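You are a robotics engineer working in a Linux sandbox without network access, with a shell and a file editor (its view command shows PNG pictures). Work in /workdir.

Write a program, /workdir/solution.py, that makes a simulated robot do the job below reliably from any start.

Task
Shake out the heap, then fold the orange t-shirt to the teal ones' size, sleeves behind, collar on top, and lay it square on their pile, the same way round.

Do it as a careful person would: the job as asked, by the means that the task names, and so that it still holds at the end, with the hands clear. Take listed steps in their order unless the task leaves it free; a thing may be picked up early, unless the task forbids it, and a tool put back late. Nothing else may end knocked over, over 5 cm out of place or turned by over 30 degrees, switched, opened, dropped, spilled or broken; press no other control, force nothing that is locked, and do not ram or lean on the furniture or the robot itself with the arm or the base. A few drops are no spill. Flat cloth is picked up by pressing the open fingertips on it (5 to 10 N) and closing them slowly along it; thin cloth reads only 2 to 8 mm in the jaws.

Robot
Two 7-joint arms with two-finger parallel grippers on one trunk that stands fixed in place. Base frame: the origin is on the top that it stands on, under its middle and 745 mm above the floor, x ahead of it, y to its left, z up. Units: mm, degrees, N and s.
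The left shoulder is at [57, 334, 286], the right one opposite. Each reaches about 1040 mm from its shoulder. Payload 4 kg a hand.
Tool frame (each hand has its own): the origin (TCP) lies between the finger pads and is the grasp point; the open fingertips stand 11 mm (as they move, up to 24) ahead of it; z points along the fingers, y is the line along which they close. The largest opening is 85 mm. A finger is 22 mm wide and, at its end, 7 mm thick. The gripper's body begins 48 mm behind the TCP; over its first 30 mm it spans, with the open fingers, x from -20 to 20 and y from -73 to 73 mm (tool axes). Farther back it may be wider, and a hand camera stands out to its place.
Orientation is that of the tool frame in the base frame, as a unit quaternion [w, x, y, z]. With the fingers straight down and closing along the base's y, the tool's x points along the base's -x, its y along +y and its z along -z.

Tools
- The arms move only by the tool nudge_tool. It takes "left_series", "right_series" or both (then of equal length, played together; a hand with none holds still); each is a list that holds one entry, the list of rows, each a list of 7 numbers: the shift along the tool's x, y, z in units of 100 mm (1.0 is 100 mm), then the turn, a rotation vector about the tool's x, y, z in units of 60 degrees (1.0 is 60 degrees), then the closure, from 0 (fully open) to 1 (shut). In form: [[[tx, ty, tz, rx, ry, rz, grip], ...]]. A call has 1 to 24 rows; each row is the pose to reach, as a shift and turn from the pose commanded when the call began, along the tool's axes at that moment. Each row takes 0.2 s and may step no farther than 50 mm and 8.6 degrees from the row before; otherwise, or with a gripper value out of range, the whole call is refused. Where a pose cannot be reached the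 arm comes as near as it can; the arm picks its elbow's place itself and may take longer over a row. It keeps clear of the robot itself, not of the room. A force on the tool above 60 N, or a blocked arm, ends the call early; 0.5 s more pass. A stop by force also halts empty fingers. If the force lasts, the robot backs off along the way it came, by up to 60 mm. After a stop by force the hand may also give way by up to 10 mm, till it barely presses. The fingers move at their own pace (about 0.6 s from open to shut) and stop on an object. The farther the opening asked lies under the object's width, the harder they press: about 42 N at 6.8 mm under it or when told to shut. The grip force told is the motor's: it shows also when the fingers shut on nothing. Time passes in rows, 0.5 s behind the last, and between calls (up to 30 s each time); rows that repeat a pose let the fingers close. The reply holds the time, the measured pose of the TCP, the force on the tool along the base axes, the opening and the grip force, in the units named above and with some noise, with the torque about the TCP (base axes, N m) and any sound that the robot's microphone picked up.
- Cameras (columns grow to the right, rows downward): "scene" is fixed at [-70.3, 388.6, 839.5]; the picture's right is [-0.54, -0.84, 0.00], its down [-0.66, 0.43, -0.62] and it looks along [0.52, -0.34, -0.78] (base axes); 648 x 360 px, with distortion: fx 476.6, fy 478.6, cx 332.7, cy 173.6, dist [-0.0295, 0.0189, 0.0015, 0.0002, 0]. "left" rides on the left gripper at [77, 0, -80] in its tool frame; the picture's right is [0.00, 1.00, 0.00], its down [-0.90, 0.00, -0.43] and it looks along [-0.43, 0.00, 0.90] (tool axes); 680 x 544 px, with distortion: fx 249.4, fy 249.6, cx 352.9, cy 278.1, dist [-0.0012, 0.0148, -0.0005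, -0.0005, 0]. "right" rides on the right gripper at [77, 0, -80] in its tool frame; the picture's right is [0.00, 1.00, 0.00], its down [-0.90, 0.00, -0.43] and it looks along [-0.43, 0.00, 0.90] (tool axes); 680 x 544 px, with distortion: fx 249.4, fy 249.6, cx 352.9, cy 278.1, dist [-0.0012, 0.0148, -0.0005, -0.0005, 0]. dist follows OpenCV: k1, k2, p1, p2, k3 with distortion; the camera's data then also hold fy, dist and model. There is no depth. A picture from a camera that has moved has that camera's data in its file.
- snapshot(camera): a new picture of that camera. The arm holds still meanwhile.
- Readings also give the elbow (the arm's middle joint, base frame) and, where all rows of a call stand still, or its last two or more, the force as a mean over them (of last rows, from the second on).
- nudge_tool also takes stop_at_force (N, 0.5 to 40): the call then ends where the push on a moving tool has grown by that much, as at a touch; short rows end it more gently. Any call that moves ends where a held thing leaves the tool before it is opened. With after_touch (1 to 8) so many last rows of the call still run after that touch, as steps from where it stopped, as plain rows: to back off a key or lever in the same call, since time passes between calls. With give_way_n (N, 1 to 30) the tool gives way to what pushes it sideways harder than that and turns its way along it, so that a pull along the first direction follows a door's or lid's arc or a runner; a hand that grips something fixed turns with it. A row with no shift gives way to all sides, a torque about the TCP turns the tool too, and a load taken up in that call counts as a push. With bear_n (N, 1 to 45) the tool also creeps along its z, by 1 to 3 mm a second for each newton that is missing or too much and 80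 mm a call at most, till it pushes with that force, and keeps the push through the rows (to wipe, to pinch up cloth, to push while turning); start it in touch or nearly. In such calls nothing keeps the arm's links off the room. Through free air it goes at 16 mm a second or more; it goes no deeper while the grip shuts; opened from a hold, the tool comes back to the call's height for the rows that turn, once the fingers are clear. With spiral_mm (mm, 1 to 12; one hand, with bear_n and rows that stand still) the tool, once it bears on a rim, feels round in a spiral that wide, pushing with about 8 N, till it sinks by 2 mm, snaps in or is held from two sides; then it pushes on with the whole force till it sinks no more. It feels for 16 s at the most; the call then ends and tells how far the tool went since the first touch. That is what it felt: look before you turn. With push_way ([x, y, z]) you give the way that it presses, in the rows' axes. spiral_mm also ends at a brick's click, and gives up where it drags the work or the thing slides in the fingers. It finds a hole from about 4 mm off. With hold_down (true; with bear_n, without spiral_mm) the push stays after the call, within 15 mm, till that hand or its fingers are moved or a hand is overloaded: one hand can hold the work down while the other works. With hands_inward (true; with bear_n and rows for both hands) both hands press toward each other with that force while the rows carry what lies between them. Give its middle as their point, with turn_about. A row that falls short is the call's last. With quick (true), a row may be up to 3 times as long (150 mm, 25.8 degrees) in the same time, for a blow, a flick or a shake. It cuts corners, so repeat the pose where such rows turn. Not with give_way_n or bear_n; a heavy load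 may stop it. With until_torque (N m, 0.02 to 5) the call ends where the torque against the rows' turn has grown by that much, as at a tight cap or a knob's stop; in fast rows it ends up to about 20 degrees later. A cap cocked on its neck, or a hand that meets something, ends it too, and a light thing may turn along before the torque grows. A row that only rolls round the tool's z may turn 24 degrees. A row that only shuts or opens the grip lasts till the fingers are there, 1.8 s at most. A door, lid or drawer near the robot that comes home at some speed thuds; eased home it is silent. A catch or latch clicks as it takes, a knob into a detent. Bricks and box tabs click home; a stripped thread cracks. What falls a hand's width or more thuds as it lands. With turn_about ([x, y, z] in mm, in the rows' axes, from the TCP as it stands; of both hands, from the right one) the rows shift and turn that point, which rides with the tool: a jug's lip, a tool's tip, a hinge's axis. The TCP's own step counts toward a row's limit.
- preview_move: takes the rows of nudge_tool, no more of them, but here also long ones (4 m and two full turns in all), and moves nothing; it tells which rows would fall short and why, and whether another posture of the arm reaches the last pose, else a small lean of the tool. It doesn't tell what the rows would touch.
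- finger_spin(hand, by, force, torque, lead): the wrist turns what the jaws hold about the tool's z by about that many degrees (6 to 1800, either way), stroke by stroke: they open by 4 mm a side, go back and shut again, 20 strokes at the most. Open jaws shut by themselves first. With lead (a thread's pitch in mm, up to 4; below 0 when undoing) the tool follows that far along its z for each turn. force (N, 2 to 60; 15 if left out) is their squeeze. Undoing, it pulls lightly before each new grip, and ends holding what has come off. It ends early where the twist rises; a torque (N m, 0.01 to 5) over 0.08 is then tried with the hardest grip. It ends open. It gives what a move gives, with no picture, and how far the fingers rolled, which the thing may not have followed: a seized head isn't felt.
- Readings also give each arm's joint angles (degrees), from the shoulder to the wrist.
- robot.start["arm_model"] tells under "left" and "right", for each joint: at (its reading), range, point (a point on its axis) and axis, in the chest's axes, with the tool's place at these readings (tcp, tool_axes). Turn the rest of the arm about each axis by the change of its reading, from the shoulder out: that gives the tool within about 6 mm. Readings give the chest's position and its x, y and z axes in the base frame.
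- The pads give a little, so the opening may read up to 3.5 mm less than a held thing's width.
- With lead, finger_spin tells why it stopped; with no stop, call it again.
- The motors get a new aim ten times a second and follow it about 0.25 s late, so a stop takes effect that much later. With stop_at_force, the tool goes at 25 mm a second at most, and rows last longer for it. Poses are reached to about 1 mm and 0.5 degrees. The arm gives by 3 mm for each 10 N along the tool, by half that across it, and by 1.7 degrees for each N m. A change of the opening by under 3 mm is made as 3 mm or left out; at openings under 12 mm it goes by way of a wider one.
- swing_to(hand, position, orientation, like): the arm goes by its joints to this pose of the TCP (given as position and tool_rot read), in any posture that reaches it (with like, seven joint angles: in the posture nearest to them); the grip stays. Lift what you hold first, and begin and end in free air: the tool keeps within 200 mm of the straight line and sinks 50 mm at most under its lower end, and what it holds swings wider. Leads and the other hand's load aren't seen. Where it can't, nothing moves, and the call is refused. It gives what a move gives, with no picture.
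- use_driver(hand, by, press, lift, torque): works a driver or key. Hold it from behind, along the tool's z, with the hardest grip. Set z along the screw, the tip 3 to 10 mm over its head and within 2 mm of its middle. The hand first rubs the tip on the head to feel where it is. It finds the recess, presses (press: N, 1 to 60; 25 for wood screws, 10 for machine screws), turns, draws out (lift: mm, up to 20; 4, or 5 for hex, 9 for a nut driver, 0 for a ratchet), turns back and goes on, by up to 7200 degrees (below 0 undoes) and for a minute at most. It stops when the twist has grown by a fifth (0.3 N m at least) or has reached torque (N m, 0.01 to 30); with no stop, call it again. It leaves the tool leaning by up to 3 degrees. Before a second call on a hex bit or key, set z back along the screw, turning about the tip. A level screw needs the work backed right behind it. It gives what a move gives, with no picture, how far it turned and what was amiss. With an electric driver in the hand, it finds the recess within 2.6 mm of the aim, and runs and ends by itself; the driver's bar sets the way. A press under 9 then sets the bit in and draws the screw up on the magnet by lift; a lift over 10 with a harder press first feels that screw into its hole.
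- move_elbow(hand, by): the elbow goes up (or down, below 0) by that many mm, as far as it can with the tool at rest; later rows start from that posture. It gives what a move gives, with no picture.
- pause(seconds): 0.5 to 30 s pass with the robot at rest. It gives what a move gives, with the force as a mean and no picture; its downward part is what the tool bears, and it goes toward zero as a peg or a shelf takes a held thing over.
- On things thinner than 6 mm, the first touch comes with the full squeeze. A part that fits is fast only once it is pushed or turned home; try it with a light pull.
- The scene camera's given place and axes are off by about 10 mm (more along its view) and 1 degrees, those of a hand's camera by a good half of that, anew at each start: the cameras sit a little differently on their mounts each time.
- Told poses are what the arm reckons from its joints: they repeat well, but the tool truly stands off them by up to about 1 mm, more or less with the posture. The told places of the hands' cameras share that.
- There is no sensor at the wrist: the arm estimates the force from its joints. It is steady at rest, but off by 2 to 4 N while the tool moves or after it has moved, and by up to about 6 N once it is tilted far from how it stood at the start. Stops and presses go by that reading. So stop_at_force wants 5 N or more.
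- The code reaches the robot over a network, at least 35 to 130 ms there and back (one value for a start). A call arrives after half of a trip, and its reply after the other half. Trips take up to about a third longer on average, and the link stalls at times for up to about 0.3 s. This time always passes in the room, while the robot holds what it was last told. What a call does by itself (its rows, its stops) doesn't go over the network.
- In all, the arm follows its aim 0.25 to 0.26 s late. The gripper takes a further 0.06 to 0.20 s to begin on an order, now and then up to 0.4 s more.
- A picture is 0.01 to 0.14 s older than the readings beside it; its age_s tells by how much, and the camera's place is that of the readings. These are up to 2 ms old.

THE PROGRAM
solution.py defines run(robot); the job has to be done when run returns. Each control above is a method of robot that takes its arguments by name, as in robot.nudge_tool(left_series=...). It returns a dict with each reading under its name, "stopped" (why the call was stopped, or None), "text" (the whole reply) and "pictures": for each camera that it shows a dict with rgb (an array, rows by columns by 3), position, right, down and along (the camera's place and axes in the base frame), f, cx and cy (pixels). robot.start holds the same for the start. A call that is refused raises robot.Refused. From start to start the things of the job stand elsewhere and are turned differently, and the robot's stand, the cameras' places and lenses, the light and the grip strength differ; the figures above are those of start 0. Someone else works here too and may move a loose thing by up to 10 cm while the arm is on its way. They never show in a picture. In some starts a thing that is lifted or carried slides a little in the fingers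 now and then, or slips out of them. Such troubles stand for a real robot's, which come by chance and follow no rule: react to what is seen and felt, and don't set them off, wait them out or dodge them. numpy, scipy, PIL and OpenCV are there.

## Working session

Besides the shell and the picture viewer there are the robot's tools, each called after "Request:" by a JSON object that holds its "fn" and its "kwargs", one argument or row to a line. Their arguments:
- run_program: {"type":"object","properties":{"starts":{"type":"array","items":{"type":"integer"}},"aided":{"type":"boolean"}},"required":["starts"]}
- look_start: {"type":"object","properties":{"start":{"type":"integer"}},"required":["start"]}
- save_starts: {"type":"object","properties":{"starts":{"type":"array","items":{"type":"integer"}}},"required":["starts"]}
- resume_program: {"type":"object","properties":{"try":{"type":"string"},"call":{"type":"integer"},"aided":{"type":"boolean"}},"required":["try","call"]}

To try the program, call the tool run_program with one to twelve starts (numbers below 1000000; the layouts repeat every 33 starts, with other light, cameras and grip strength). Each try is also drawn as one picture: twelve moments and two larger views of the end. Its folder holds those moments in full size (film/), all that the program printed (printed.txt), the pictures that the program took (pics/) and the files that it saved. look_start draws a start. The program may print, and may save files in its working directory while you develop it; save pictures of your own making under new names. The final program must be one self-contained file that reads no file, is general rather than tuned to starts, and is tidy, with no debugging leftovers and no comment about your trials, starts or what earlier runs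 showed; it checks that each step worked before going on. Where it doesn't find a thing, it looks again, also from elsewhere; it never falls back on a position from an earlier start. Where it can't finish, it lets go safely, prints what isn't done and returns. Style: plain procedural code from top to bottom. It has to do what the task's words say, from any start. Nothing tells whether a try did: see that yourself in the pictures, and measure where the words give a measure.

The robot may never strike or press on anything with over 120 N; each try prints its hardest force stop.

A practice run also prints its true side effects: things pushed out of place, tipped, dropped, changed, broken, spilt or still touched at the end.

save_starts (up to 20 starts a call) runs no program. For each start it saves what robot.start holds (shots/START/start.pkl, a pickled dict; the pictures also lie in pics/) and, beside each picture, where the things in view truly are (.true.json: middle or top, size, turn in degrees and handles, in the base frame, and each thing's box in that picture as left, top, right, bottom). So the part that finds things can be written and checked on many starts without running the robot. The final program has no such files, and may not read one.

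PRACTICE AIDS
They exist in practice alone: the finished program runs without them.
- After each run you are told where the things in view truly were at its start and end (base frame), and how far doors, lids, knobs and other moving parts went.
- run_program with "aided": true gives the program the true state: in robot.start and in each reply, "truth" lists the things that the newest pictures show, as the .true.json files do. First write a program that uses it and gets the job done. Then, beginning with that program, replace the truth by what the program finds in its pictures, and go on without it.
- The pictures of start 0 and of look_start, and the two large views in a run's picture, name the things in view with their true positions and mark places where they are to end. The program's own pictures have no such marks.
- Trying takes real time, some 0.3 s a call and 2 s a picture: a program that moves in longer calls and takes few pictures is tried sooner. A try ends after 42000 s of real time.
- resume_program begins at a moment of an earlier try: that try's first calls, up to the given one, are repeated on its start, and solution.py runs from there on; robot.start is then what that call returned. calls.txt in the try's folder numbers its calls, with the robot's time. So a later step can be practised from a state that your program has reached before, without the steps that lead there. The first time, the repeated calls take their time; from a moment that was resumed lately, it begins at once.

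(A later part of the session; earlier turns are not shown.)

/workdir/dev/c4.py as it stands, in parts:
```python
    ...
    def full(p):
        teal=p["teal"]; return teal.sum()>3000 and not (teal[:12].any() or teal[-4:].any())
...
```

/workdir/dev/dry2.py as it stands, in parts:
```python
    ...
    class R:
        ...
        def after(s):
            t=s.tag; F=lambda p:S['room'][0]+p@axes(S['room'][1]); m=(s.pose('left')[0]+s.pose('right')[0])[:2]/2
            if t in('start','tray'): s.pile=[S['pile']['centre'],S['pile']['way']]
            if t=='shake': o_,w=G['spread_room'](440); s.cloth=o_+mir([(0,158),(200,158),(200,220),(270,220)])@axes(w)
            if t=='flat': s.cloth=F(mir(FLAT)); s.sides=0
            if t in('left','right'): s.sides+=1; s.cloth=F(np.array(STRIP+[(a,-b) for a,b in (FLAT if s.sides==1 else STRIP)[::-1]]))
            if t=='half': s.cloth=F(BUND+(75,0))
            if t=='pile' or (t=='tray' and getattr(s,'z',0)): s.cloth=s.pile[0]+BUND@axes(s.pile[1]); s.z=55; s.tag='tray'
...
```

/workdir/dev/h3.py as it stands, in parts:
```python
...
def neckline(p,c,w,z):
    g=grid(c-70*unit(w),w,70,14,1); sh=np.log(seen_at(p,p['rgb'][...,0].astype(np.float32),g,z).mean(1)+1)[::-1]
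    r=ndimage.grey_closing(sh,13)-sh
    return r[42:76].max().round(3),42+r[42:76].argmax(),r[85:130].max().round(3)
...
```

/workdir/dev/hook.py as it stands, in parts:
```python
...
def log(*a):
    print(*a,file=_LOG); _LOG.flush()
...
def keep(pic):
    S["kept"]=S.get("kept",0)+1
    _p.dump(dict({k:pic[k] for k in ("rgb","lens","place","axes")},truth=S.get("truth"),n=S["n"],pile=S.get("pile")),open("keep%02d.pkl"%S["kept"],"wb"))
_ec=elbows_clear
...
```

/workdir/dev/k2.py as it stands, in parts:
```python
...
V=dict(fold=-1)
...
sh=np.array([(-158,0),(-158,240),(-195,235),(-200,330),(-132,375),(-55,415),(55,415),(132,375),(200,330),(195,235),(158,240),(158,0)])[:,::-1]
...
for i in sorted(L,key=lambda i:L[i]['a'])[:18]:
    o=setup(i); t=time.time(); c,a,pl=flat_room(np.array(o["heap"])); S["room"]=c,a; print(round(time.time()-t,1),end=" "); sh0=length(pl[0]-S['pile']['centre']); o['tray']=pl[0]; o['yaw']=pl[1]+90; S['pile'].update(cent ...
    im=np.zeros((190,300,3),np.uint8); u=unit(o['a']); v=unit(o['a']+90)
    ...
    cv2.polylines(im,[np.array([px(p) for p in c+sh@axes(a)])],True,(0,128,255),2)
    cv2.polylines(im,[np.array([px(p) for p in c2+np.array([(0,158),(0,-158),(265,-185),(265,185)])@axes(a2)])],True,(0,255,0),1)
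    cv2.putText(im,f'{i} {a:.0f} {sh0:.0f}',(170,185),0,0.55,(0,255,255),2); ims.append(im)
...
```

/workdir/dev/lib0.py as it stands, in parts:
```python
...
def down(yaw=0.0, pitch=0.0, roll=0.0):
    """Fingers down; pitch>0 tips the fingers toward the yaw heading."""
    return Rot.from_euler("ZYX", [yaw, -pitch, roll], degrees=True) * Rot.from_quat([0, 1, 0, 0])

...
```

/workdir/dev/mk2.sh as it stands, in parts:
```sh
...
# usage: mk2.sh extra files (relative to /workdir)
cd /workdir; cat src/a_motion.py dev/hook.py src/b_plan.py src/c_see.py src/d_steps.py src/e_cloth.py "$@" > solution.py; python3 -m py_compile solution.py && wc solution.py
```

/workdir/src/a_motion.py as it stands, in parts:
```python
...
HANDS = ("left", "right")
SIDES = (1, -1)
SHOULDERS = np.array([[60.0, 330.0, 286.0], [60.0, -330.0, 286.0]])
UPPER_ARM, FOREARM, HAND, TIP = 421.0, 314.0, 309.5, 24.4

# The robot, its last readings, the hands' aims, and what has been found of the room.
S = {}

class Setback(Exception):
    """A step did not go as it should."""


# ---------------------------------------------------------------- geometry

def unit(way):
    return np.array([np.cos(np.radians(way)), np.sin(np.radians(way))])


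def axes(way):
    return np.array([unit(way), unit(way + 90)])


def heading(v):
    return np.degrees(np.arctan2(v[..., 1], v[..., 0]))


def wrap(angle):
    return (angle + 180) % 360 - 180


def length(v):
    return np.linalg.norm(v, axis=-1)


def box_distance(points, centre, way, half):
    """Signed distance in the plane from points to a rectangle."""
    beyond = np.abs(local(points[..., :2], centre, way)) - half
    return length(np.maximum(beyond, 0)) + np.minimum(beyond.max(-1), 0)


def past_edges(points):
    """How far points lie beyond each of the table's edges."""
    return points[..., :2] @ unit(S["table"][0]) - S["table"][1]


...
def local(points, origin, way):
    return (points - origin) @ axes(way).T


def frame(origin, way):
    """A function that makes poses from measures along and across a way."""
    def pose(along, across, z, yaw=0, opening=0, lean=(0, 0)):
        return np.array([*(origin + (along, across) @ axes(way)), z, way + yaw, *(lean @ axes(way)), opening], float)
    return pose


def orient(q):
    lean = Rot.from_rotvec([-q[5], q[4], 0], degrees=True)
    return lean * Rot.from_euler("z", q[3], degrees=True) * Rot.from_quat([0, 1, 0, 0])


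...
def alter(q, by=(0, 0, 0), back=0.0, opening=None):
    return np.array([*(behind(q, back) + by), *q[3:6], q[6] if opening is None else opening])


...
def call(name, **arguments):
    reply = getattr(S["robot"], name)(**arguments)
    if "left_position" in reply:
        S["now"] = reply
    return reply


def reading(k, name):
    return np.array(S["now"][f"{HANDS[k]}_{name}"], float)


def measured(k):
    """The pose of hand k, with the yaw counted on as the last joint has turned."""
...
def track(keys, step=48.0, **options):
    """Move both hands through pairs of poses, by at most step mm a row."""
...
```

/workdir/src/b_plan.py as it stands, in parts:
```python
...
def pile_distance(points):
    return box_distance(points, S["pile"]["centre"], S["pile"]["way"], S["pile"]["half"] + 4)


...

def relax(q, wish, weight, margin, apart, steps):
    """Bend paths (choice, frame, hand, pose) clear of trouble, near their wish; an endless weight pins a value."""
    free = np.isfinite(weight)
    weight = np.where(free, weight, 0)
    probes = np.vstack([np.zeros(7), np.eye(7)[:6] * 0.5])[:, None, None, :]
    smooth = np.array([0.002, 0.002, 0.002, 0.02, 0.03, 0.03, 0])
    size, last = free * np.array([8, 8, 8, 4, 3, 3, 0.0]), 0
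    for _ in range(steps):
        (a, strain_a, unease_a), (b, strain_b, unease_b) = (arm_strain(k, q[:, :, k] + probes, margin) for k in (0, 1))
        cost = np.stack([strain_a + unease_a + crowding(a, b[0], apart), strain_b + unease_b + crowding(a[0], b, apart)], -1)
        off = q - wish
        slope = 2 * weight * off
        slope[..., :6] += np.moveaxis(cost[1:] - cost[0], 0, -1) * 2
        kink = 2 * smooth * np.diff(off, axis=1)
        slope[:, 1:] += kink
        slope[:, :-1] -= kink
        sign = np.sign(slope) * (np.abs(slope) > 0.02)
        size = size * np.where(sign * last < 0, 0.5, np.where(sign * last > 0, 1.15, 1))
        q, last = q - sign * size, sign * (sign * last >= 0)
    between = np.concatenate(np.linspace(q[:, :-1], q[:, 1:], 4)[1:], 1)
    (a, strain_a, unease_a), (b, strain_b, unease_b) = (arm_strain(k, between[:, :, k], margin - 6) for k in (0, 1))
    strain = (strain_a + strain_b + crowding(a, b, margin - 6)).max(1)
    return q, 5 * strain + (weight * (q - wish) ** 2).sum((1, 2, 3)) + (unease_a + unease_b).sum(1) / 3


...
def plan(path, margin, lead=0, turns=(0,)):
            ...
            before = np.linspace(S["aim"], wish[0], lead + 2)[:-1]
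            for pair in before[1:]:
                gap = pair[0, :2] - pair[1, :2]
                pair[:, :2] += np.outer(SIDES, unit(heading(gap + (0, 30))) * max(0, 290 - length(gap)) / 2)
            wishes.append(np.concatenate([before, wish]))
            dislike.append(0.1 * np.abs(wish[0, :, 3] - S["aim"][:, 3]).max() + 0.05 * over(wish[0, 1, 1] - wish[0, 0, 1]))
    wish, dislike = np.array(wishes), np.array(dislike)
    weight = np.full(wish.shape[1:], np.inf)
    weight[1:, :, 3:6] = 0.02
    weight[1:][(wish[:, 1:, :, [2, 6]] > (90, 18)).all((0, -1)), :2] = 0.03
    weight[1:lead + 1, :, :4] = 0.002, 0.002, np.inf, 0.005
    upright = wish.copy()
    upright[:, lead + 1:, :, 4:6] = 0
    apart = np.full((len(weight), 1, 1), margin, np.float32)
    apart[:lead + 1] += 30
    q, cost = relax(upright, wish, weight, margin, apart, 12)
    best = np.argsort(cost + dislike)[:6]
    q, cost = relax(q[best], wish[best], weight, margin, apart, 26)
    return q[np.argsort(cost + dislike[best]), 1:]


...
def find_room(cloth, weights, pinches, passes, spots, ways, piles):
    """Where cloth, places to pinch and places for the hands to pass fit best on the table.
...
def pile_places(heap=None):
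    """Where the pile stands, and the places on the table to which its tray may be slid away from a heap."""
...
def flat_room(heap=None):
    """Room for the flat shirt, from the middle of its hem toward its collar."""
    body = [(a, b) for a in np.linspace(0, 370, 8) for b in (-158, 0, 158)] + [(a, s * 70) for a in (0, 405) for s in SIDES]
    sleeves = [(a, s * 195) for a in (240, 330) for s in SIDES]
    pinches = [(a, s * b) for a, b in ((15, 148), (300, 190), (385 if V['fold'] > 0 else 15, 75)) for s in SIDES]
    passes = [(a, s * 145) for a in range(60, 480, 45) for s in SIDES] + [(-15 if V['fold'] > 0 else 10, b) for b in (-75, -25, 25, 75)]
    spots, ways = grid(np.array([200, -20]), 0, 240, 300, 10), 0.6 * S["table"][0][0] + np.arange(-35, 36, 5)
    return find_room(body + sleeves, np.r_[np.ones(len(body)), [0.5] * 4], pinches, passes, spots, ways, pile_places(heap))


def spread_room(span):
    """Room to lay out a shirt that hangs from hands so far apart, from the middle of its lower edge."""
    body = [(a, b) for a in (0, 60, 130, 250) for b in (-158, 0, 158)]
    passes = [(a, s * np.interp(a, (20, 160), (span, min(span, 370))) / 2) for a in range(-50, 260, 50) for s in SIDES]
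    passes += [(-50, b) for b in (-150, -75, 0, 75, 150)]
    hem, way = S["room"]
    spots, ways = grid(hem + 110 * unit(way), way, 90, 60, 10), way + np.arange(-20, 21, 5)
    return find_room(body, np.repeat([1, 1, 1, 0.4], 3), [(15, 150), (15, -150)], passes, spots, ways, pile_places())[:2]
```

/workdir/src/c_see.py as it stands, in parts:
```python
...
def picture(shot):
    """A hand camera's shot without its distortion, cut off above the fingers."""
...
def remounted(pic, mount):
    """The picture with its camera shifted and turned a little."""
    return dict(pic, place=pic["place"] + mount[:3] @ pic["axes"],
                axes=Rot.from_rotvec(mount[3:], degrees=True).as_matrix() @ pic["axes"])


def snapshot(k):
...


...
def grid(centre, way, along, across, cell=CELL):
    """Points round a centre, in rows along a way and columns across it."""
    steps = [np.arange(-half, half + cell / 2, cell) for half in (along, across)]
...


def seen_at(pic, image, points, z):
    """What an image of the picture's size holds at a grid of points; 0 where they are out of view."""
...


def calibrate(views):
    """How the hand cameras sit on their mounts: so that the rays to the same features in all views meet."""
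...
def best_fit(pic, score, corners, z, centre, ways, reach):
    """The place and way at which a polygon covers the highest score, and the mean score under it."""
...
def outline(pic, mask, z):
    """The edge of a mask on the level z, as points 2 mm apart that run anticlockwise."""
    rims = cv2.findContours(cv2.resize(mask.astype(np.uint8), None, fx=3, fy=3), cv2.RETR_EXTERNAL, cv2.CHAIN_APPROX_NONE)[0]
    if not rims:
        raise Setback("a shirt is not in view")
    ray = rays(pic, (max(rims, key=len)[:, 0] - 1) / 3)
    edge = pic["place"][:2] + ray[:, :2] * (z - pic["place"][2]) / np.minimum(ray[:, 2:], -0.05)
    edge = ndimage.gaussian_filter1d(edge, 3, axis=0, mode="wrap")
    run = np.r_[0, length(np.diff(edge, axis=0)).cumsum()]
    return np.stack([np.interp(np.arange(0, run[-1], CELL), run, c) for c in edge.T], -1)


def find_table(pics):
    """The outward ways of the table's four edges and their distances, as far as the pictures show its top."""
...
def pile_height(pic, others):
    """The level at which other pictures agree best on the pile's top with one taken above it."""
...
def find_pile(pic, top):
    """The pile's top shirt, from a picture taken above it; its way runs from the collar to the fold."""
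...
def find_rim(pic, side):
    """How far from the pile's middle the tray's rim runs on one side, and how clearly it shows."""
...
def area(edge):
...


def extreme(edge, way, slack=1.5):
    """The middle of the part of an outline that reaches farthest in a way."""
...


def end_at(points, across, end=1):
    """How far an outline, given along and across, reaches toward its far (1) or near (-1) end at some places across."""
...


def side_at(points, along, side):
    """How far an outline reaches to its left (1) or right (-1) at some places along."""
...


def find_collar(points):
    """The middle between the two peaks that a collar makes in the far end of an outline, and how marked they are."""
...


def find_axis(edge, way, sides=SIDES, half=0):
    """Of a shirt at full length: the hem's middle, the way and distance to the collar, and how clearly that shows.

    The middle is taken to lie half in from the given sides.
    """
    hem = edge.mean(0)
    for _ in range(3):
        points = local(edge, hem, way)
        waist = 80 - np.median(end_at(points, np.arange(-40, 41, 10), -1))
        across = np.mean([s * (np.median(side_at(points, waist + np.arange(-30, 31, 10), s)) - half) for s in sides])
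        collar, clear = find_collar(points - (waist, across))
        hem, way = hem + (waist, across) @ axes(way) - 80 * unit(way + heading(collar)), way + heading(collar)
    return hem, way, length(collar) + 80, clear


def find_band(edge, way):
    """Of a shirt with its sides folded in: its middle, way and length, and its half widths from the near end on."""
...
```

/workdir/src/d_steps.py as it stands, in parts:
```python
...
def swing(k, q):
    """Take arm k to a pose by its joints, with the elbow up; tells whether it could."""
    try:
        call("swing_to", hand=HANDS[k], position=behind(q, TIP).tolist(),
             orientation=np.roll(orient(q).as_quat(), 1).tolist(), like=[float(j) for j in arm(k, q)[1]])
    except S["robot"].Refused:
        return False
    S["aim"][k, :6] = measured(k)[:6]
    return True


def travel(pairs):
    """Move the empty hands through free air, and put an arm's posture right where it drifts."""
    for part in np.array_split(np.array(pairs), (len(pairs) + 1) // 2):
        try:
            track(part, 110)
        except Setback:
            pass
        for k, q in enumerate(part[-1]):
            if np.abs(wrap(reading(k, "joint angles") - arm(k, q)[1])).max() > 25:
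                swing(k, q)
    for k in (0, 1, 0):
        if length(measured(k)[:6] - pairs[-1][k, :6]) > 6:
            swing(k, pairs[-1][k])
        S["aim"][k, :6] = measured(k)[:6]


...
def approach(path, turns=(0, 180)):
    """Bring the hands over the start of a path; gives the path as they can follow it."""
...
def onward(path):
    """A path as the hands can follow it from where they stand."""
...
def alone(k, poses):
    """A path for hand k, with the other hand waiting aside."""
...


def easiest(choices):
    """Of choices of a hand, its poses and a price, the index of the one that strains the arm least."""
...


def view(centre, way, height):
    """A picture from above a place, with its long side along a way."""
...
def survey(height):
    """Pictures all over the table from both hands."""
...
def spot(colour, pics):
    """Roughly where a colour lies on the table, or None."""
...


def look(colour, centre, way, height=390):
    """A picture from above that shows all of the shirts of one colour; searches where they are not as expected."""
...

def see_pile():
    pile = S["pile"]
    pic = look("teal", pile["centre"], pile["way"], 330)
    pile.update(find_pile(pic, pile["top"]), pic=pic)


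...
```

View /workdir/pics/v.png

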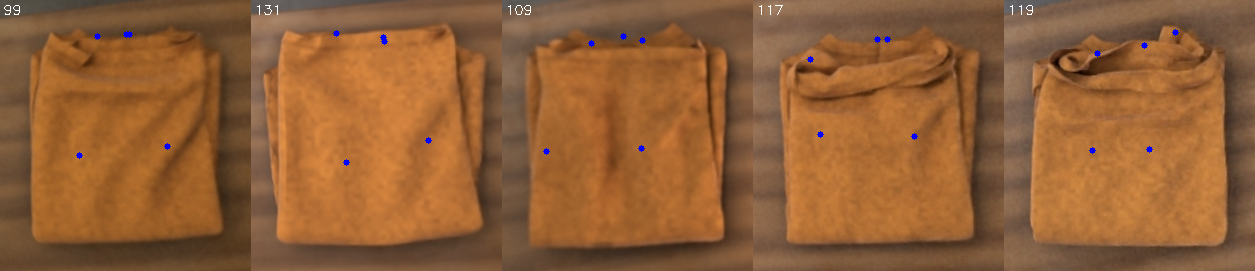

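```bash
cd /workdir && mkdir -p old/012 && cp src/* solution.py old/012/ && cat > src/e_cloth.py <<'E'


# ---------------------------------------------------------------- holding the shirt

def both(at, rows, opening=0):
    """Mirrored pairs of poses, closing along the way, from rows of along, across, z and the wrists' lean along."""
    return [[at(along, s * across, z, 90, opening, (lean, 0)) for s in SIDES] for along, across, z, lean in rows]


def leaving(pair, away):
    """Pairs of poses in which the open hands stroke off from a pair, each by its shift, and rise."""
    return [[alter(q, np.add(by, (0, 0, up)), opening=30) for q, by in zip(pair, away)] for up in (0, 110)]


def shift(way, along, across=0, up=4):
    return [*((along, across) @ axes(way)), up]


def take(path):
    """Pinch the shirt from the first pair of a path to the second; gives the rest as the hands can follow it."""
    path = np.array(path)
    path[:3, :, 2] += S["pile"]["top"] * (pile_distance(path[1]) < 10)
    pairs = approach(path)
    for k in np.nonzero(pairs[1, :, 6] == 0)[0]:
        check_unmoved(k, S["shirt"]["pic"], "orange", S["shirt"]["z"])
        if pile_distance(pairs[1, k]) < 10:
            pairs[:2, k, 2] = touch(k, pairs[0, k])
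    pinch(*pairs[:2])
    return pairs[2:]


def lay(pairs, halt=0):
    """Carry what is pinched along a path, with a halt after so many pairs, and leave it by the last two."""
    if halt:
        track(pairs[:halt])
        check_held()
    track(pairs[halt:-2])
    let_go(pairs[-2:])


def set_down():
    """After a setback: lower what still hangs from the hands onto the free part of the table, let go and rise."""
    holding = [k for k, q in enumerate(S["aim"]) if q[6] == 0 and q[2] > 130 and reading(k, "finger_gap") > 1]
    try:
        if holding:
            half = np.clip(length(S["aim"][0, :2] - S["aim"][1, :2]) / 2, 70, 110)
            hem, way = S["room"]
            at = frame(hem - np.mean([SIDES[k] for k in holding]) * 50 * unit(way + 90), way)
            track(onward(both(at, [(120, half, S["aim"][:, 2].max(), 0), (260, half, 70, 0)])))
    except Setback as trouble:
        print(f"Could not lower the shirt: {trouble}.")
    try:
        let_go([[alter(q, back=np.clip(150 - q[2], 5, 120), opening=max(q[6], 30)) for q in S["aim"]]])
    except Setback as trouble:
        print(f"Could not draw back: {trouble}.")


def laying_out(half, drop):
    """The path that lays down a shirt which hangs so far from the hands, with its lower edge near the robot."""
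    hem, way = spread_room(2 * half, drop)
    near = min(half, 190)
    path = both(frame(hem, way), [(-60, half, drop + 70, 0), (-20, half, drop + 42, 0), (40, half - 5, drop, 0),
                                  (drop - 65, near, 120, 0), (drop, near, 55, 0)])
    expect(hem + (drop / 2 + 25) * unit(way), way, 390, 5)
    return path + leaving(path[-1], [shift(way, 10, s * 12, 10) for s in SIDES])


# ---------------------------------------------------------------- how the shirt lies

def coverage():
    """The shirt's area, counted in folded ones."""
    return area(S["shirt"]["edge"]) / area(S["pile"]["edge"])


def corners(end):
    """The left and right corner at the shirt's far (1) or near (-1) end, and the way square to the line between them."""
    way = S["shirt"]["way"]
    for _ in range(2):
        found = np.array([extreme(S["shirt"]["edge"], way + s * (90 - 45 * end)) for s in SIDES])
        way += wrap(heading(found[0] - found[1]) - 90 - way)
    return found, way


def far_ends():
    """The two ends of the shirt to shake it by, the left one first: of a spread shirt, its sleeves."""
    edge = S["shirt"]["edge"]
    if coverage() > 1.6:
        return np.array([extreme(edge, S["shirt"]["way"] + s * 75, 12) for s in SIDES])
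    way = max(S["table"][0][0] + np.arange(-65, 115), key=lambda a: np.ptp(edge @ unit(a + 90)))
    for _ in range(5):
        way = heading(extreme(edge, way + 90, 22) - extreme(edge, way - 90, 22)) - 90
    return np.array([extreme(edge, way + s * 107, 12) for s in SIDES])


def body(side=0):
    """The hem's middle, the way, the length and the outline of a shirt at full length, judged without the given side."""
    edge = S["shirt"]["edge"]
    half = S["shirt"]["waist"] if side > 0 else S["pile"]["half"][1]
    hem, way, tall, collar = find_axis(edge, S["shirt"]["way"], [-side] if side else SIDES, half)
    require(tall > 3.4 * S["pile"]["half"][0] and collar > 3, "the shirt does not lie at full length")
    return hem, way, tall, local(edge, hem, way)


def band():
    return find_band(S["shirt"]["edge"], S["shirt"]["way"])


def is_spread():
    hem, _ = corners(-1)
    return coverage() > 1.75 and 2.93 < length(hem[0] - hem[1]) / S["pile"]["half"][1] < 3.9


def is_flat():
    _, _, tall, points = body()
    halves = np.array([side_at(points, [70, 110, 150, 190, tall - 90], s) for s in SIDES])
    S["shirt"]["waist"] = halves[:, :2].mean()
    halves /= S["pile"]["half"][1]
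    return coverage() > 3.33 and halves.min() > 1.48 and halves[:, :3].max() < 2.05


def is_side_folded(side):
    _, _, tall, points = body(side)
    off = side_at(points, np.linspace(40, tall - 45, 12), side) - S["pile"]["half"][1]
    return off.max() < 19


def is_folded():
    _, _, tall, halves = band()
    along, across = 2 * S["pile"]["half"]
    widths = halves.sum(0) - across
    return -24 < tall - along < 45 and -24 < widths.min() and widths.max() < 38


def is_on_pile():
    centre, way, tall, halves = band()
    pile = S["pile"]
    points = local(S["shirt"]["edge"], pile["centre"], pile["way"])
    beyond = np.array([points.max(0), -points.min(0)]) - pile["half"] - ROUNDING
    return (is_folded() and np.abs(beyond).max() < 21 and np.abs(beyond.sum(0)).max() < 25
            and abs(wrap(way - pile["way"])) < 7)


def collar_shows():
    """Whether the front of the collar lies on top, in the middle of the near end."""
    centre, way, _, _ = band()
    collar, _ = find_collar(local(S["shirt"]["edge"], centre, way + 180))
    return abs(collar[1]) < 25 and neckline(S["shirt"]["pic"], centre - collar @ axes(way), way, S["shirt"]["z"]) > 0.045


# ---------------------------------------------------------------- the steps; each may be told to bite deeper

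def shake_out(deeper):
    """Lift the shirt by two far ends, draw them apart, shake it, and lay it down with its lower edge near the robot."""
    ends, air = far_ends(), frame(np.array([390, 0]), S["room"][1] / 2)
    way, half = wrap(heading(ends[0] - ends[1]) - 90), length(ends[0] - ends[1]) / 2 - 6 - deeper
    drop = np.clip(-local(S["shirt"]["edge"], ends.mean(0), way)[:, 0].min() - 15, 225, 380)
    heap, widest, z = frame(ends.mean(0), way), 2.38 * S["pile"]["half"][1], max(320, drop + 40)
    path = [[heap(0, s * half, 0, 90, opening, (0, s * 15)) for s in SIDES] for opening in (45, 0)]
    half = min(half + 20, widest - 10)
    pairs = take(path + both(heap, [(0, half, 130, 0)]) + both(air, [(0, half, z + 50, 0), (0, widest, z + 30, 0)]))
    track(pairs[:2])
    check_held()
    try:
        track(pairs[2:], 10, stop_at_force=6)
        half = widest
    except Setback:
        half = length(S["aim"][0, :2] - S["aim"][1, :2]) / 2 - 12
    check_held()
    low, high = onward(both(air, [(0, half - 4, z, 0), (0, half - 8, min(z + 110, 490), 0)]))
    track([low] + [high, high, low, low] * 3, 140)
    check_held()
    lay(onward(laying_out(half, drop)), 1)


def lay_flat(deeper):
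    """Lift the shirt by the corners of its hem and draw it toward the robot onto the table, so that it lies face down."""
    found, way = corners(-1)
    now, half = frame(found.mean(0), way), length(found[0] - found[1]) / 2 - 14
    hem, way = S["room"]
    path = both(now, [(12 + deeper, half, -1, 0)], 45) + both(now, [(12 + deeper, half, -1, 0), (30, half, 70, 0)])
    path += both(frame(hem, way), [(330, half, 400, 0), (480, half, 445, 0), (427, half, 417, 0), (362, half, 373, 0),
                                   (197, half, 190, 0), (60, half, 42, -10), (20, half, 15, -25)])
    pairs = take(path + leaving(path[-1], [shift(way, -25, s * 5) for s in SIDES]))
    expect(hem + 207 * unit(way), way, 390, 5)
    lay(pairs, 3)


def fold_side(deeper, side):
    """Fold the left (1) or right (-1) side over the back, at the hem and at the sleeve, or where it still sticks out."""
    hem, way, tall, points = body(side)
    at, half = frame(hem, way), S["pile"]["half"][1]
    corner = extreme(points[points[:, 0] < 120], side * 135)
    cuff = extreme(points[points[:, 0] > tall / 2], side * 84, 8)
    places = [(corner[0] + 16, half - 8, 35, 4), (cuff[0], half + 4.5 - 2.5 * side, 55, -4)]
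    if side_at(points, [corner[0] + 16, cuff[0]], side).min() < half + 16:
        places = [(np.clip(extreme(points, side * 90, 8)[0], 16, tall - 40), half, 35, 4)]
    paths = []
    for along, crease, stroke, up in places:
        grip = side_at(points, along, side) - 26 - deeper / 2
        radius = max(grip - crease, 8)
        poses = [at(along, side * (grip + 20), -1, opening=40), at(along, side * grip, -1)]
        poses += [at(along, side * (grip - radius * (1 - np.cos(t))), max(0.85 * radius * np.sin(t), 18 - 2 * side),
                     lean=(0, -side * 20 * t / np.pi)) for t in np.radians([35, 75, 120, 180])]
        paths.append(poses + [q for q, in leaving(poses[-1:], [shift(way, 0, -side * stroke, up)])])
    if len(paths) == 2:
        pairs = take(np.swapaxes(paths, 0, 1))
    else:
        pairs = take(alone(easiest([(k, paths[0], 0) for k in (0, 1)]), paths[0]))
    expect(hem + (tall / 2, -50 * (side > 0)) @ axes(way), way, 340, 7)
    lay(pairs)


def fold_in_half(deeper):
    """Fold the hem over the back toward the collar, to the length of the folded ones."""
    centre, way, tall, halves = band()
    require(tall > 3.4 * S["pile"]["half"][0], "the shirt does not lie at full length")
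    at, across = frame(centre, way), (halves[:, 0] - 17) * SIDES
    grips = 15 + deeper - end_at(local(S["shirt"]["edge"], centre, way), across, -1)
    droop = 0.5 * max(past_edges(at(tall / 2, 0, 0)).max(), 0)
    crease = tall / 2 + droop - 2 * S["pile"]["half"][0] - 22
    path = [[at(a, b, 0, 90, opening) for a, b in zip(grips, across)] for opening in (45, 0)]
    for t in np.radians([30, 65, 100, 140, 180]):
        path.append([at(crease - r * np.cos(t), b, max(0.85 * r * np.sin(t), 32), 90, 0, (30 * t / np.pi, 0))
                     for r, b in zip(crease - grips, across)])
    pairs = take(path + leaving(path[-1], [shift(way, 20)] * 2))
    expect(centre + (crease + 125) * unit(way), way, 300, 15)
    lay(pairs)


def lay_on_pile(deeper):
    """Lift the folded shirt by its fold, so that its front faces the robot, and draw it onto the pile, collar first."""
    centre, way, tall, halves = band()
    see_pile()
    pile, end = S["pile"], S["shirt"]["fold"]
    now, then = frame(centre, way), frame(pile["centre"], way + wrap(pile["way"] - way))
    grip, half = end * (tall / 2 - 13 - deeper), halves[:, 0 if end < 0 else -1].mean() - 20
    top, last = pile["top"] + 7, pile["half"][0] - 24
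    clear = top + max(tall, 2 * pile["half"][0]) - 28
    path = both(now, [(grip, half, 3, 0)], 50)
    path += both(now, [(grip, half, 3, 0), (grip - 15 * end, half, 90, 0), (grip - 110 * end, half, clear + 35, 0)])
    path += both(then, [(last - 250, half, clear + 28, 0), (last - 200, half, clear, 0), (last - 135, half, clear - 45, 10),
                        (last - 35, half, top + 48, 25), (last, half, top + 15, 30)])
    pairs = take(path + leaving(path[-1], [shift(pile["way"], 25)] * 2))
    S["shirt"]["fold"] = 1
    expect(pile["centre"], pile["way"], 300, 18)
    lay(pairs, 3)


def straighten(deeper):
    """Undo the fold in half: lift the shirt by its shoulders and lay it face down at full length."""
    found, way = corners(-S["shirt"]["fold"])
    at, half = frame(found.mean(0), way), max(length(found[0] - found[1]) / 2 - 16, 68)
    inward = S["shirt"]["fold"] * (12 + deeper)
    path = both(at, [(inward, half, 1, 0)], 45) + both(at, [(inward, half, 1, 0), (2 * inward, half, 90, 0), (8 * inward, half, 330, 0)])
    lay(take(path + laying_out(half, 365)), 3)
E
cat > src/f_run.py <<'E'


# ---------------------------------------------------------------- the job

def perform(step, *arguments):
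    """Do a step, let go safely if it fails, and look at what came of it."""
    try:
        step(*arguments)
    except Setback as trouble:
        print(f"{step.__name__}: {trouble}.")
        set_down()
    see_shirt()


def holds(check, *arguments):
    try:
        return check(*arguments)
    except Setback:
        return False


def achieve(check, step, tries, *arguments):
    """Repeat a step, biting a little deeper each time, until its check holds; tells whether it does."""
    for attempt in range(tries):
        if not holds(check, *arguments):
            perform(step, 5 * attempt, *arguments)
    return holds(check, *arguments)


def spread_flat():
    perform(shake_out, 0 if coverage() < 1.6 else 6)
    return achieve(is_spread, shake_out, 2) and achieve(is_flat, lay_flat, 2)


def fold_and_stack():
    """Fold the flat shirt and lay it on the pile; gives what is not done, or None."""
    S["shirt"]["fold"] = 0
    if not all(achieve(is_side_folded, fold_side, 3, side) for side in SIDES):
        return "the shirt's sides are not folded in"
    S["shirt"]["fold"] = -1
    if not achieve(is_folded, fold_in_half, 2):
        return "the shirt is not folded to size"
    for attempt in range(3):
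        if is_folded() and not is_on_pile():
            perform(lay_on_pile, 3 * attempt)
    return None if is_on_pile() else "the shirt does not lie square on the pile"


def do_shirt():
    """Take the shirt from heap to pile, going back as far as needed after a mishap; gives what is not done, or None."""
    undone = "the shirt is not spread flat"
    while undone and S["now"]["time"] < S["start"] + PATIENCE:
        undone = fold_and_stack() if spread_flat() else "the shirt is not spread flat"
        if undone and S["shirt"]["fold"]:
            perform(straighten, 0)
            undone = fold_and_stack()
        S["shirt"]["fold"] = 0
    return undone or (None if collar_shows() else "the collar is not seen in the middle on top")


def run(robot):
    home = None
    try:
        get_bearings(robot)
        *S["room"], (centre, way, effort) = flat_room(S["shirt"]["centre"])
        if effort:
            home = S["pile"]["centre"], S["pile"]["way"]
            move_tray(centre, way)
            S["room"] = flat_room()[:2]
        undone = do_shirt()
    except Setback as trouble:
        undone = trouble
    if undone:
        print(f"Not done: {undone}.")
    if home and not put_tray_back(*home):
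        print("Not done: the tray is not back in its place.")
E
python3 - <<'E'
p='src/a_motion.py'; s=open(p).read()
s=s.replace('''TIP = 421.0, 314.0, 309.5, 24.4
''','''TIP = 421.0, 314.0, 309.5, 24.4
ROUNDING = 4  # by so much a folded shirt's shaded edge reaches beyond its outline in a picture
PATIENCE = 480  # s after which the job is not begun anew
''')
s=s.replace('''    """A step did not go as it should."""
''','''    """A step did not go as it should."""


def require(condition, trouble):
    if not condition:
        raise Setback(trouble)
''')
s=s.replace('''    reply = getattr(S["robot"], name)(**arguments)
''','''    try:
        reply = getattr(S["robot"], name)(**arguments)
    except S["robot"].Refused as refusal:
        raise Setback(str(refusal)) from refusal
''')
open(p,'w').write(s)

p='src/b_plan.py'; s=open(p).read()
s=s.replace('S["pile"]["half"] + 4)','S["pile"]["half"] + ROUNDING)')
s=s.replace("(385 if V['fold'] > 0 else 15, 75)","(15, 75)").replace("(-15 if V['fold'] > 0 else 10, b)","(10, b)")
s=s.replace('''def relax(q, wish, weight, margin, apart, steps):''','''def departure(q, wish, grip):
    """How far paths lie from their wish; after the frame in which the hands grip, their yaw counts from that one's."""
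    off = q - wish
    off[:, grip + 1:, :, 3] -= off[:, grip:grip + 1, :, 3]
    return off


def relax(q, wish, weight, margin, lead, steps):''')
s=s.replace('''    size, last = free''','''    apart = np.full((len(weight), 1, 1), margin, np.float32)
    apart[:lead + 1] += 30
    grip = lead + 2 if lead else 0
    size, last = free''')
s=s.replace('''        off = q - wish
        slope''','''        off = departure(q, wish, grip)
        slope''').replace("(weight * (q - wish) ** 2)","(weight * departure(q, wish, grip) ** 2)")
s=s.replace('''    apart = np.full((len(weight), 1, 1), margin, np.float32)
    apart[:lead + 1] += 30
    q, cost = relax(upright, wish, weight, margin, apart, 12)''','''    q, cost = relax(upright, wish, weight, margin, lead, 12)''').replace("margin, apart, 26)","margin, lead, 26)")
s=s.replace('''    weight[1:, :, 3:6] = 0.02
''','''    weight[1:, :, 3:6] = 0.05, 0.02, 0.02
''')
s=s[:s.index('def spread_room')]+'''def spread_room(span, drop):
    """Room to lay out a shirt that hangs by a drop from hands a span apart, from the middle of its lower edge."""
    wide, near = min(span / 2 + 20, 158), min(span / 2, 190)
    body = [(a, b) for a in (0, 60, 130, drop + 55) for b in (-wide, 0, wide)]
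    sleeves = [(drop + 50, s * (near + 35)) for s in SIDES]
    passes = [(a, s * np.interp(a, (40, drop - 65), (span / 2, near))) for a in np.linspace(-60, drop, 7) for s in SIDES]
    passes += [(-50, b) for b in np.linspace(-wide, wide, 5)]
    hem, way = S["room"]
    spots, ways = grid(hem + (150 - 0.4 * drop) * unit(way), way, 80, 60, 10), way + np.arange(-20, 21, 5)
    weights, pinches = np.r_[np.ones(len(body)), 0.5, 0.5], [(15, s * (wide - 10)) for s in SIDES]
    return find_room(body + sleeves, weights, pinches, passes, spots, ways, pile_places())[:2]
'''
open(p,'w').write(s)

p='src/c_see.py'; s=open(p).read()
s=s.replace('''    if not rims:
        raise Setback("a shirt is not in view")
''','''    require(rims, "a shirt is not in view")
''')
s=s.replace('''def find_axis(edge, way, sides=SIDES, half=0):''','''def neckline(pic, collar, way, z):
    """How dark a seam crosses the way from a collar's tips at the depth of a front neckline."""
    points = grid(collar + 60 * unit(way), way, 30, 14, 1)
    shade = np.log(seen_at(pic, np.float32(pic["rgb"][..., 0]), points, z).mean(1) + 1)
    return (ndimage.grey_closing(shade, 13) - shade)[10:-12].max()


def find_axis(edge, way, sides=SIDES, half=0):''')
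open(p,'w').write(s)

p='src/d_steps.py'; s=open(p).read()
s=s.replace('except S["robot"].Refused:','except Setback:')
s=s[:s.index('def see_pile')]+'''def follow_pile(pic):
    """Correct the pile's place from a picture in which the orange shirt covers some of it."""
    pile = S["pile"]
    score = np.float32(np.select([pic["orange"], pic["teal"], pic["shown"]], [0, 1, -1], -0.2))
    kept, best = (best_fit(pic, score, pile["edge"], pile["top"], pile["centre"], pile["way"] + turns, reach)
                  for turns, reach in ((np.zeros(1), 0), (np.arange(-24, 25, 2), 120)))
    if best[2] > kept[2] + 0.08:
        pile.update(centre=best[0], way=best[1])
    pile["pic"] = pic


def see_pile():
    pile = S["pile"]
    if pile_distance(S["shirt"]["edge"]).min() < -3 or pile_distance(S["shirt"]["edge"].mean(0)) < 0:
        follow_pile(view(pile["centre"], pile["way"], 330))
    else:
        pic = look("teal", pile["centre"], pile["way"], 330)
        found = find_pile(pic, pile["top"])
        pile.update(centre=found["centre"], way=pile["way"] + wrap(2 * (found["way"] - pile["way"])) / 2, pic=pic)


def expect(centre, way, height, thickness):
    """Note where the shirt is about to lie, and from what height to look at it."""
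    S["shirt"].update(centre=centre, way=way, height=height, thickness=thickness)


def see_shirt():
    """Look at the orange shirt and note its outline."""
    shirt = S["shirt"]
    pic, z = look("orange", shirt["centre"], shirt["way"], shirt["height"]), shirt["thickness"]
    if pile_distance(outline(pic, pic["orange"], z).mean(0)) < 0:
        z += S["pile"]["top"]
        follow_pile(pic)
    edge = outline(pic, pic["orange"], z)
    shirt.update(pic=pic, edge=edge, centre=edge.mean(0), z=z)


def check_unmoved(k, pic, colour, z):
    """Check from close by that the cloth under a hand still lies as in an earlier picture."""
    near, points = snapshot(k), grid(S["aim"][k, :2], 0, 70, 70)
    then, now, *shown = (seen_at(p, np.uint8(p[name]), points, z) > 0 for name in (colour, "shown") for p in (pic, near))
    changed = ndimage.binary_erosion((then != now) & shown[0] & shown[1], iterations=3)
    require(changed.sum() <= 200, f"the {colour} cloth has moved")


def check_held():
    require(all(reading(k, "finger_gap") >= 1 for k in (0, 1)), "a hand holds nothing")


def touch(k, q):
    """The height at which hand k meets something as it comes down through a pose."""
    pair = S["aim"].copy()
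    pair[k] = alter(q, (0, 0, 40))
    track([pair])
    pair[k, 2] = 2
    try:
        track([pair], 5, stop_at_force=7)
    except Setback:
        pass
    return S["aim"][k, 2]


def pinch(opened, shut):
    """Set the open fingertips down and close them slowly; rows that also stir the hand keep their pace."""
    corner = np.outer([8 * abs(orient(q).apply([1, 0, 0])[2]) for q in opened], np.eye(7)[2])
    opened, steps = opened + corner, int(np.ceil(opened[:, 6].min() / 14))
    keys = [[alter(q, back=by) for q in opened] for by in (14, 0, -0.3)]
    for i in range(1, steps + 2):
        pair = opened + min(1, i / steps) * (shut - opened) * [1, 1, 0, 0, 0, 0, 1]
        keys.append([alter(q, orient(q).apply([0.8 * (-1) ** i, 0, 0])) for q in pair])
    track(keys)
    check_held()


def let_go(pairs):
    """Open the fingers where they stand, then draw off through some pairs of poses."""
    track([[alter(q, (0, 0, up), opening=gone[6]) for q, gone in zip(S["aim"], pairs[0])] for up in (1.5, 3)])
    track(pairs)


def slide_tray(centre, way):
    """Take the pile's tray by its rim and slide it over the table to a place."""
    pile, shirt, choices = S["pile"], S["shirt"], []
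    by, turn = centre - pile["centre"], wrap(way - pile["way"])
    stations = (0, 0, 5.5, 24), (0, 0, 5.5, 0), (0.5, 0, 5.5, 0), (1, 0, 5.5, 0), (1, 6, 25, 20), (1, 30, 120, 20)
    for side in (0, 90, 180, 270):
        rim, clear = find_rim(pile["pic"], side)
        for k, yaw in ((0, 90), (0, 270), (1, 90), (1, 270)):
            poses = [frame(pile["centre"] + t * by, pile["way"] + side + t * turn)(rim + out, 0, z, yaw, opening, (18, 0))
                     for t, out, z, opening in stations]
            choices.append((k, poses, 2000 * (clear < 0.25) - 0.3 * by @ unit(pile["way"] + side)))
    k, poses, _ = choices[easiest(choices)]
    pairs = approach(alone(k, poses), (0,))
    check_unmoved(k, pile["pic"], "teal", pile["top"])
    pinch(*pairs[:2])
    track(pairs[2:4], 20)
    if pile_distance(shirt["edge"].mean(0)) < 0:
        shirt["edge"] = centre + local(shirt["edge"], pile["centre"], pile["way"]) @ axes(way)
    pile.update(centre=centre, way=way)
    let_go(pairs[4:])


def move_tray(centre, way):
    """Slide the tray until the pile is seen to stand at a place; tells whether it does."""
    for _ in range(3):
        try:
            slide_tray(centre, way)
        except Setback as trouble:
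            print(f"slide_tray: {trouble}.")
            set_down()
        see_pile()
        if length(centre - S["pile"]["centre"]) < 28:
            return True
    return False


def put_tray_back(centre, way):
    """Slide the tray back to where it stood, unless the shirt is left in its way; tells whether it is there."""
    edge = S["shirt"]["edge"]
    if pile_distance(edge.mean(0)) > 0 and box_distance(edge, centre, way, S["pile"]["half"]).min() < 30:
        return False
    try:
        return move_tray(centre, way)
    except Setback:
        return False


def get_bearings(robot):
    """Survey the table, set the cameras right, and find the pile and the heap."""
    S.clear()
    S.update(robot=robot, now=robot.start, start=robot.start["time"], model=robot.start["arm_model"], mounts=np.zeros((2, 6)))
    S.update(aim=np.array([measured(k) for k in (0, 1)]), table=(90.0 * np.arange(4), np.array([600, 450, 200, 450])), shirt={})
    views = [(k, picture(robot.start["pictures"][HANDS[k]])) for k in (0, 1)] + survey(380)
    S["table"] = find_table([pic for _, pic in views])
    way = S["table"][0][0]
    above = look("teal", spot("teal", [pic for _, pic in views]), way, 330)
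    beside = view(outline(above, above["teal"], 30).mean(0) - 130 * unit(way), way, 330)
    views += [(pic["hand"], pic) for pic in (beside, above)]
    S["mounts"] = calibrate(views)
    pics = [remounted(pic, S["mounts"][k]) for k, pic in views]
    S["table"] = find_table(pics)
    S["pile"] = dict(find_pile(pics[-1], pile_height(pics[-1], pics[:-1])), pic=pics[-1])
    expect(spot("orange", pics), way, 330, 10)
    see_shirt()
'''
open(p,'w').write(s)
p='src/f_run.py'; s=open(p).read()
s=s.replace('''        undone = fold_and_stack() if spread_flat()''','''        S["shirt"]["fold"] = 0
        undone = fold_and_stack() if spread_flat()''').replace('''            undone = fold_and_stack()
        S["shirt"]["fold"] = 0
''','''            undone = fold_and_stack()
''')
open(p,'w').write(s)
E
cat > dev/e8.py <<'E'

_perform, _see_shirt, _slide, _setdown, _print = perform, see_shirt, slide_tray, set_down, print
def print(*a): _print(*a); log("SETBACK", *a)
def perform(step, *a):
    S["tag"] = {"shake_out": "shake", "lay_flat": "flat", "fold_in_half": "half", "lay_on_pile": "pile", "straighten": "straighten"}.get(step.__name__) or ("left" if a[1] > 0 else "right")
    log("STEP", S["tag"]); _perform(step, *a)
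def slide_tray(*a):
    log("STEP", "tray"); log("REP tray", S["pile"]["centre"].round(), "to", a[0].round()); _slide(*a)
def see_shirt():
    _see_shirt(); tag = S.get("tag", "heap"); sh = S["shirt"]; keep(sh["pic"]); out = [tag, "t %.0f cov %.2f" % (S["now"]["time"], coverage())]
    try:
        if tag == "heap": out += [S["pile"]["half"].round(), S["pile"]["top"], S["table"][1]]
        if tag == "shake": c, _ = corners(-1); out += ["hem %.0f edge %.0f" % (length(c[0] - c[1]), past_edges(sh["edge"]).max())]
        if tag in ("flat", "left", "right", "straighten"):
            hem, way, tall, p = body({"left": 1, "right": -1}.get(tag, 0))
            out += ["tall %.0f edge %.0f" % (tall, past_edges(sh["edge"]).max())] + [side_at(p, np.linspace(40, tall - 45, 5), s).round().tolist() for s in SIDES]
        if tag in ("half", "pile"):
            c, way, tall, h = band(); out += ["tall %.0f" % tall, h.sum(0)[::2].round().tolist()]
        if tag == "pile":
            pl = S["pile"]; p = local(sh["edge"], pl["centre"], pl["way"])
            out += ["beyond", (np.array([p.max(0), -p.min(0)]) - pl["half"] - 4).T.round().tolist(), round(wrap(way - pl["way"]), 1), is_on_pile(), collar_shows()]
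    except Setback as e: out += [e]
    log("REP", *out)
E
sed -i 's/src\/e_cloth.py/src\/e_cloth.py src\/f_run.py/' dev/mk2.sh
sed -i 's/pile=S.get("pile"))/pile={k:v for k,v in S["pile"].items() if k!="pic"},shirt={k:v for k,v in S["shirt"].items() if k!="pic"},tag=S.get("tag","heap"))/' dev/hook.py
sed -i "s/G\['spread_room'\](440)/G['spread_room'](433,225)/; s/s.cloth=F(BUND+(75,0))/s.cloth=F(-BUND+(300,0))/" dev/dry2.py; sed -i 's/spread_room(440)/spread_room(433,225)/; s/(265,-185),(265,185)/(280,-200),(280,200)/' dev/k2.py
sh dev/mk2.sh dev/e8.py; export OMP_NUM_THREADS=1; (python3 dev/k2.py; timeout 500 python3 dev/dry2.py 2 15 22 23 3 ) > /tmp/d1.txt 2>&1 & timeout 550 python3 dev/dry2.py 0 4 5 7 9 12 20 25 > /tmp/d2.txt 2>&1; wait; cat /tmp/d1.txt /tmp/d2.txt | cut -c1-360
```

```text
 1324  8506 62533 solution.py
0.9 1.5 1.7 2.5 1.1 1.6 1.3 2.3 1.7 0.9 1.2 2.3 1.0 2.3 1.2 2.6 1.0 1.1 Not done: the shirt is not spread flat.
Not done: the tray is not back in its place.
2 cpu 54 t 497 start[0,0,0,8,7] tray[3,0,0,20,7] shake[0,0,0,31,31] flat[0,0,0,31,23]
Not done: the shirt is not spread flat.
Not done: the tray is not back in its place.
15 cpu 47 t 504 start[0,0,0,8,22] tray[4,0,0,19,11] shake[0,74,0,28,39] flat[0,4,0,44,28]
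Not done: the shirt is not spread flat.
Not done: the tray is not back in its place.
22 cpu 41 t 504 start[0,0,0,10,8] tray[1,0,0,18,7] shake[0,0,0,31,36] flat[0,48,803,32,26]
Not done: the shirt is not spread flat.
Not done: the tray is not back in its place.
23 cpu 42 t 488 start[0,0,0,8,23] tray[4,0,0,19,12] shake[0,18,0,28,36] flat[0,0,0,31,25]
Not done: the shirt is not spread flat.
Not done: the tray is not back in its place.
3 cpu 44 t 530 start[0,0,0,8,7] tray[4,0,0,19,6] shake[0,183,0,18,32] flat[0,0,0,38,23]
Not done: the shirt is not spread flat.
Not done: the tray is not back in its place.
0 cpu 58 t 537 start[0,0,0,8,7] tray[4,0,0,19,8] shake[0,18,0,16,50] flat[0,0,0,24,19]
Not done: the shirt is not spread flat.
Not done: the tray is not back in its place.
4 cpu 49 t 523 start[0,0,0,10,7] tray[0,93,0,10,18] shake[0,0,0,19,25] flat[0,0,0,34,25]
Not done: the shirt is not spread flat.
Not done: the tray is not back in its place.
5 cpu 41 t 492 start[0,0,0,12,7] tray[3,0,0,18,7] shake[0,0,0,30,31] flat[0,0,0,28,27]
Not done: the shirt is not spread flat.
Not done: the tray is not back in its place.
7 cpu 44 t 534 start[0,0,0,17,7] tray[3,0,0,20,7] shake[0,0,0,17,25] flat[0,0,0,30,21]
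Not done: the shirt is not spread flat.
9 cpu 40 t 496 start[0,0,0,21,7] shake[0,0,0,30,31] flat[0,0,221,22,31]
Not done: the shirt is not spread flat.
12 cpu 45 t 530 start[0,0,0,18,15] shake[0,0,0,14,30] flat[0,20,0,26,33]
Not done: the shirt is not spread flat.
20 cpu 43 t 529 start[0,0,0,34,7] shake[0,0,0,30,35] flat[0,0,0,27,30]
Not done: the shirt is not spread flat.
25 cpu 44 t 542 start[0,0,0,10,7] shake[0,0,0,19,30] flat[0,0,0,38,36]
```

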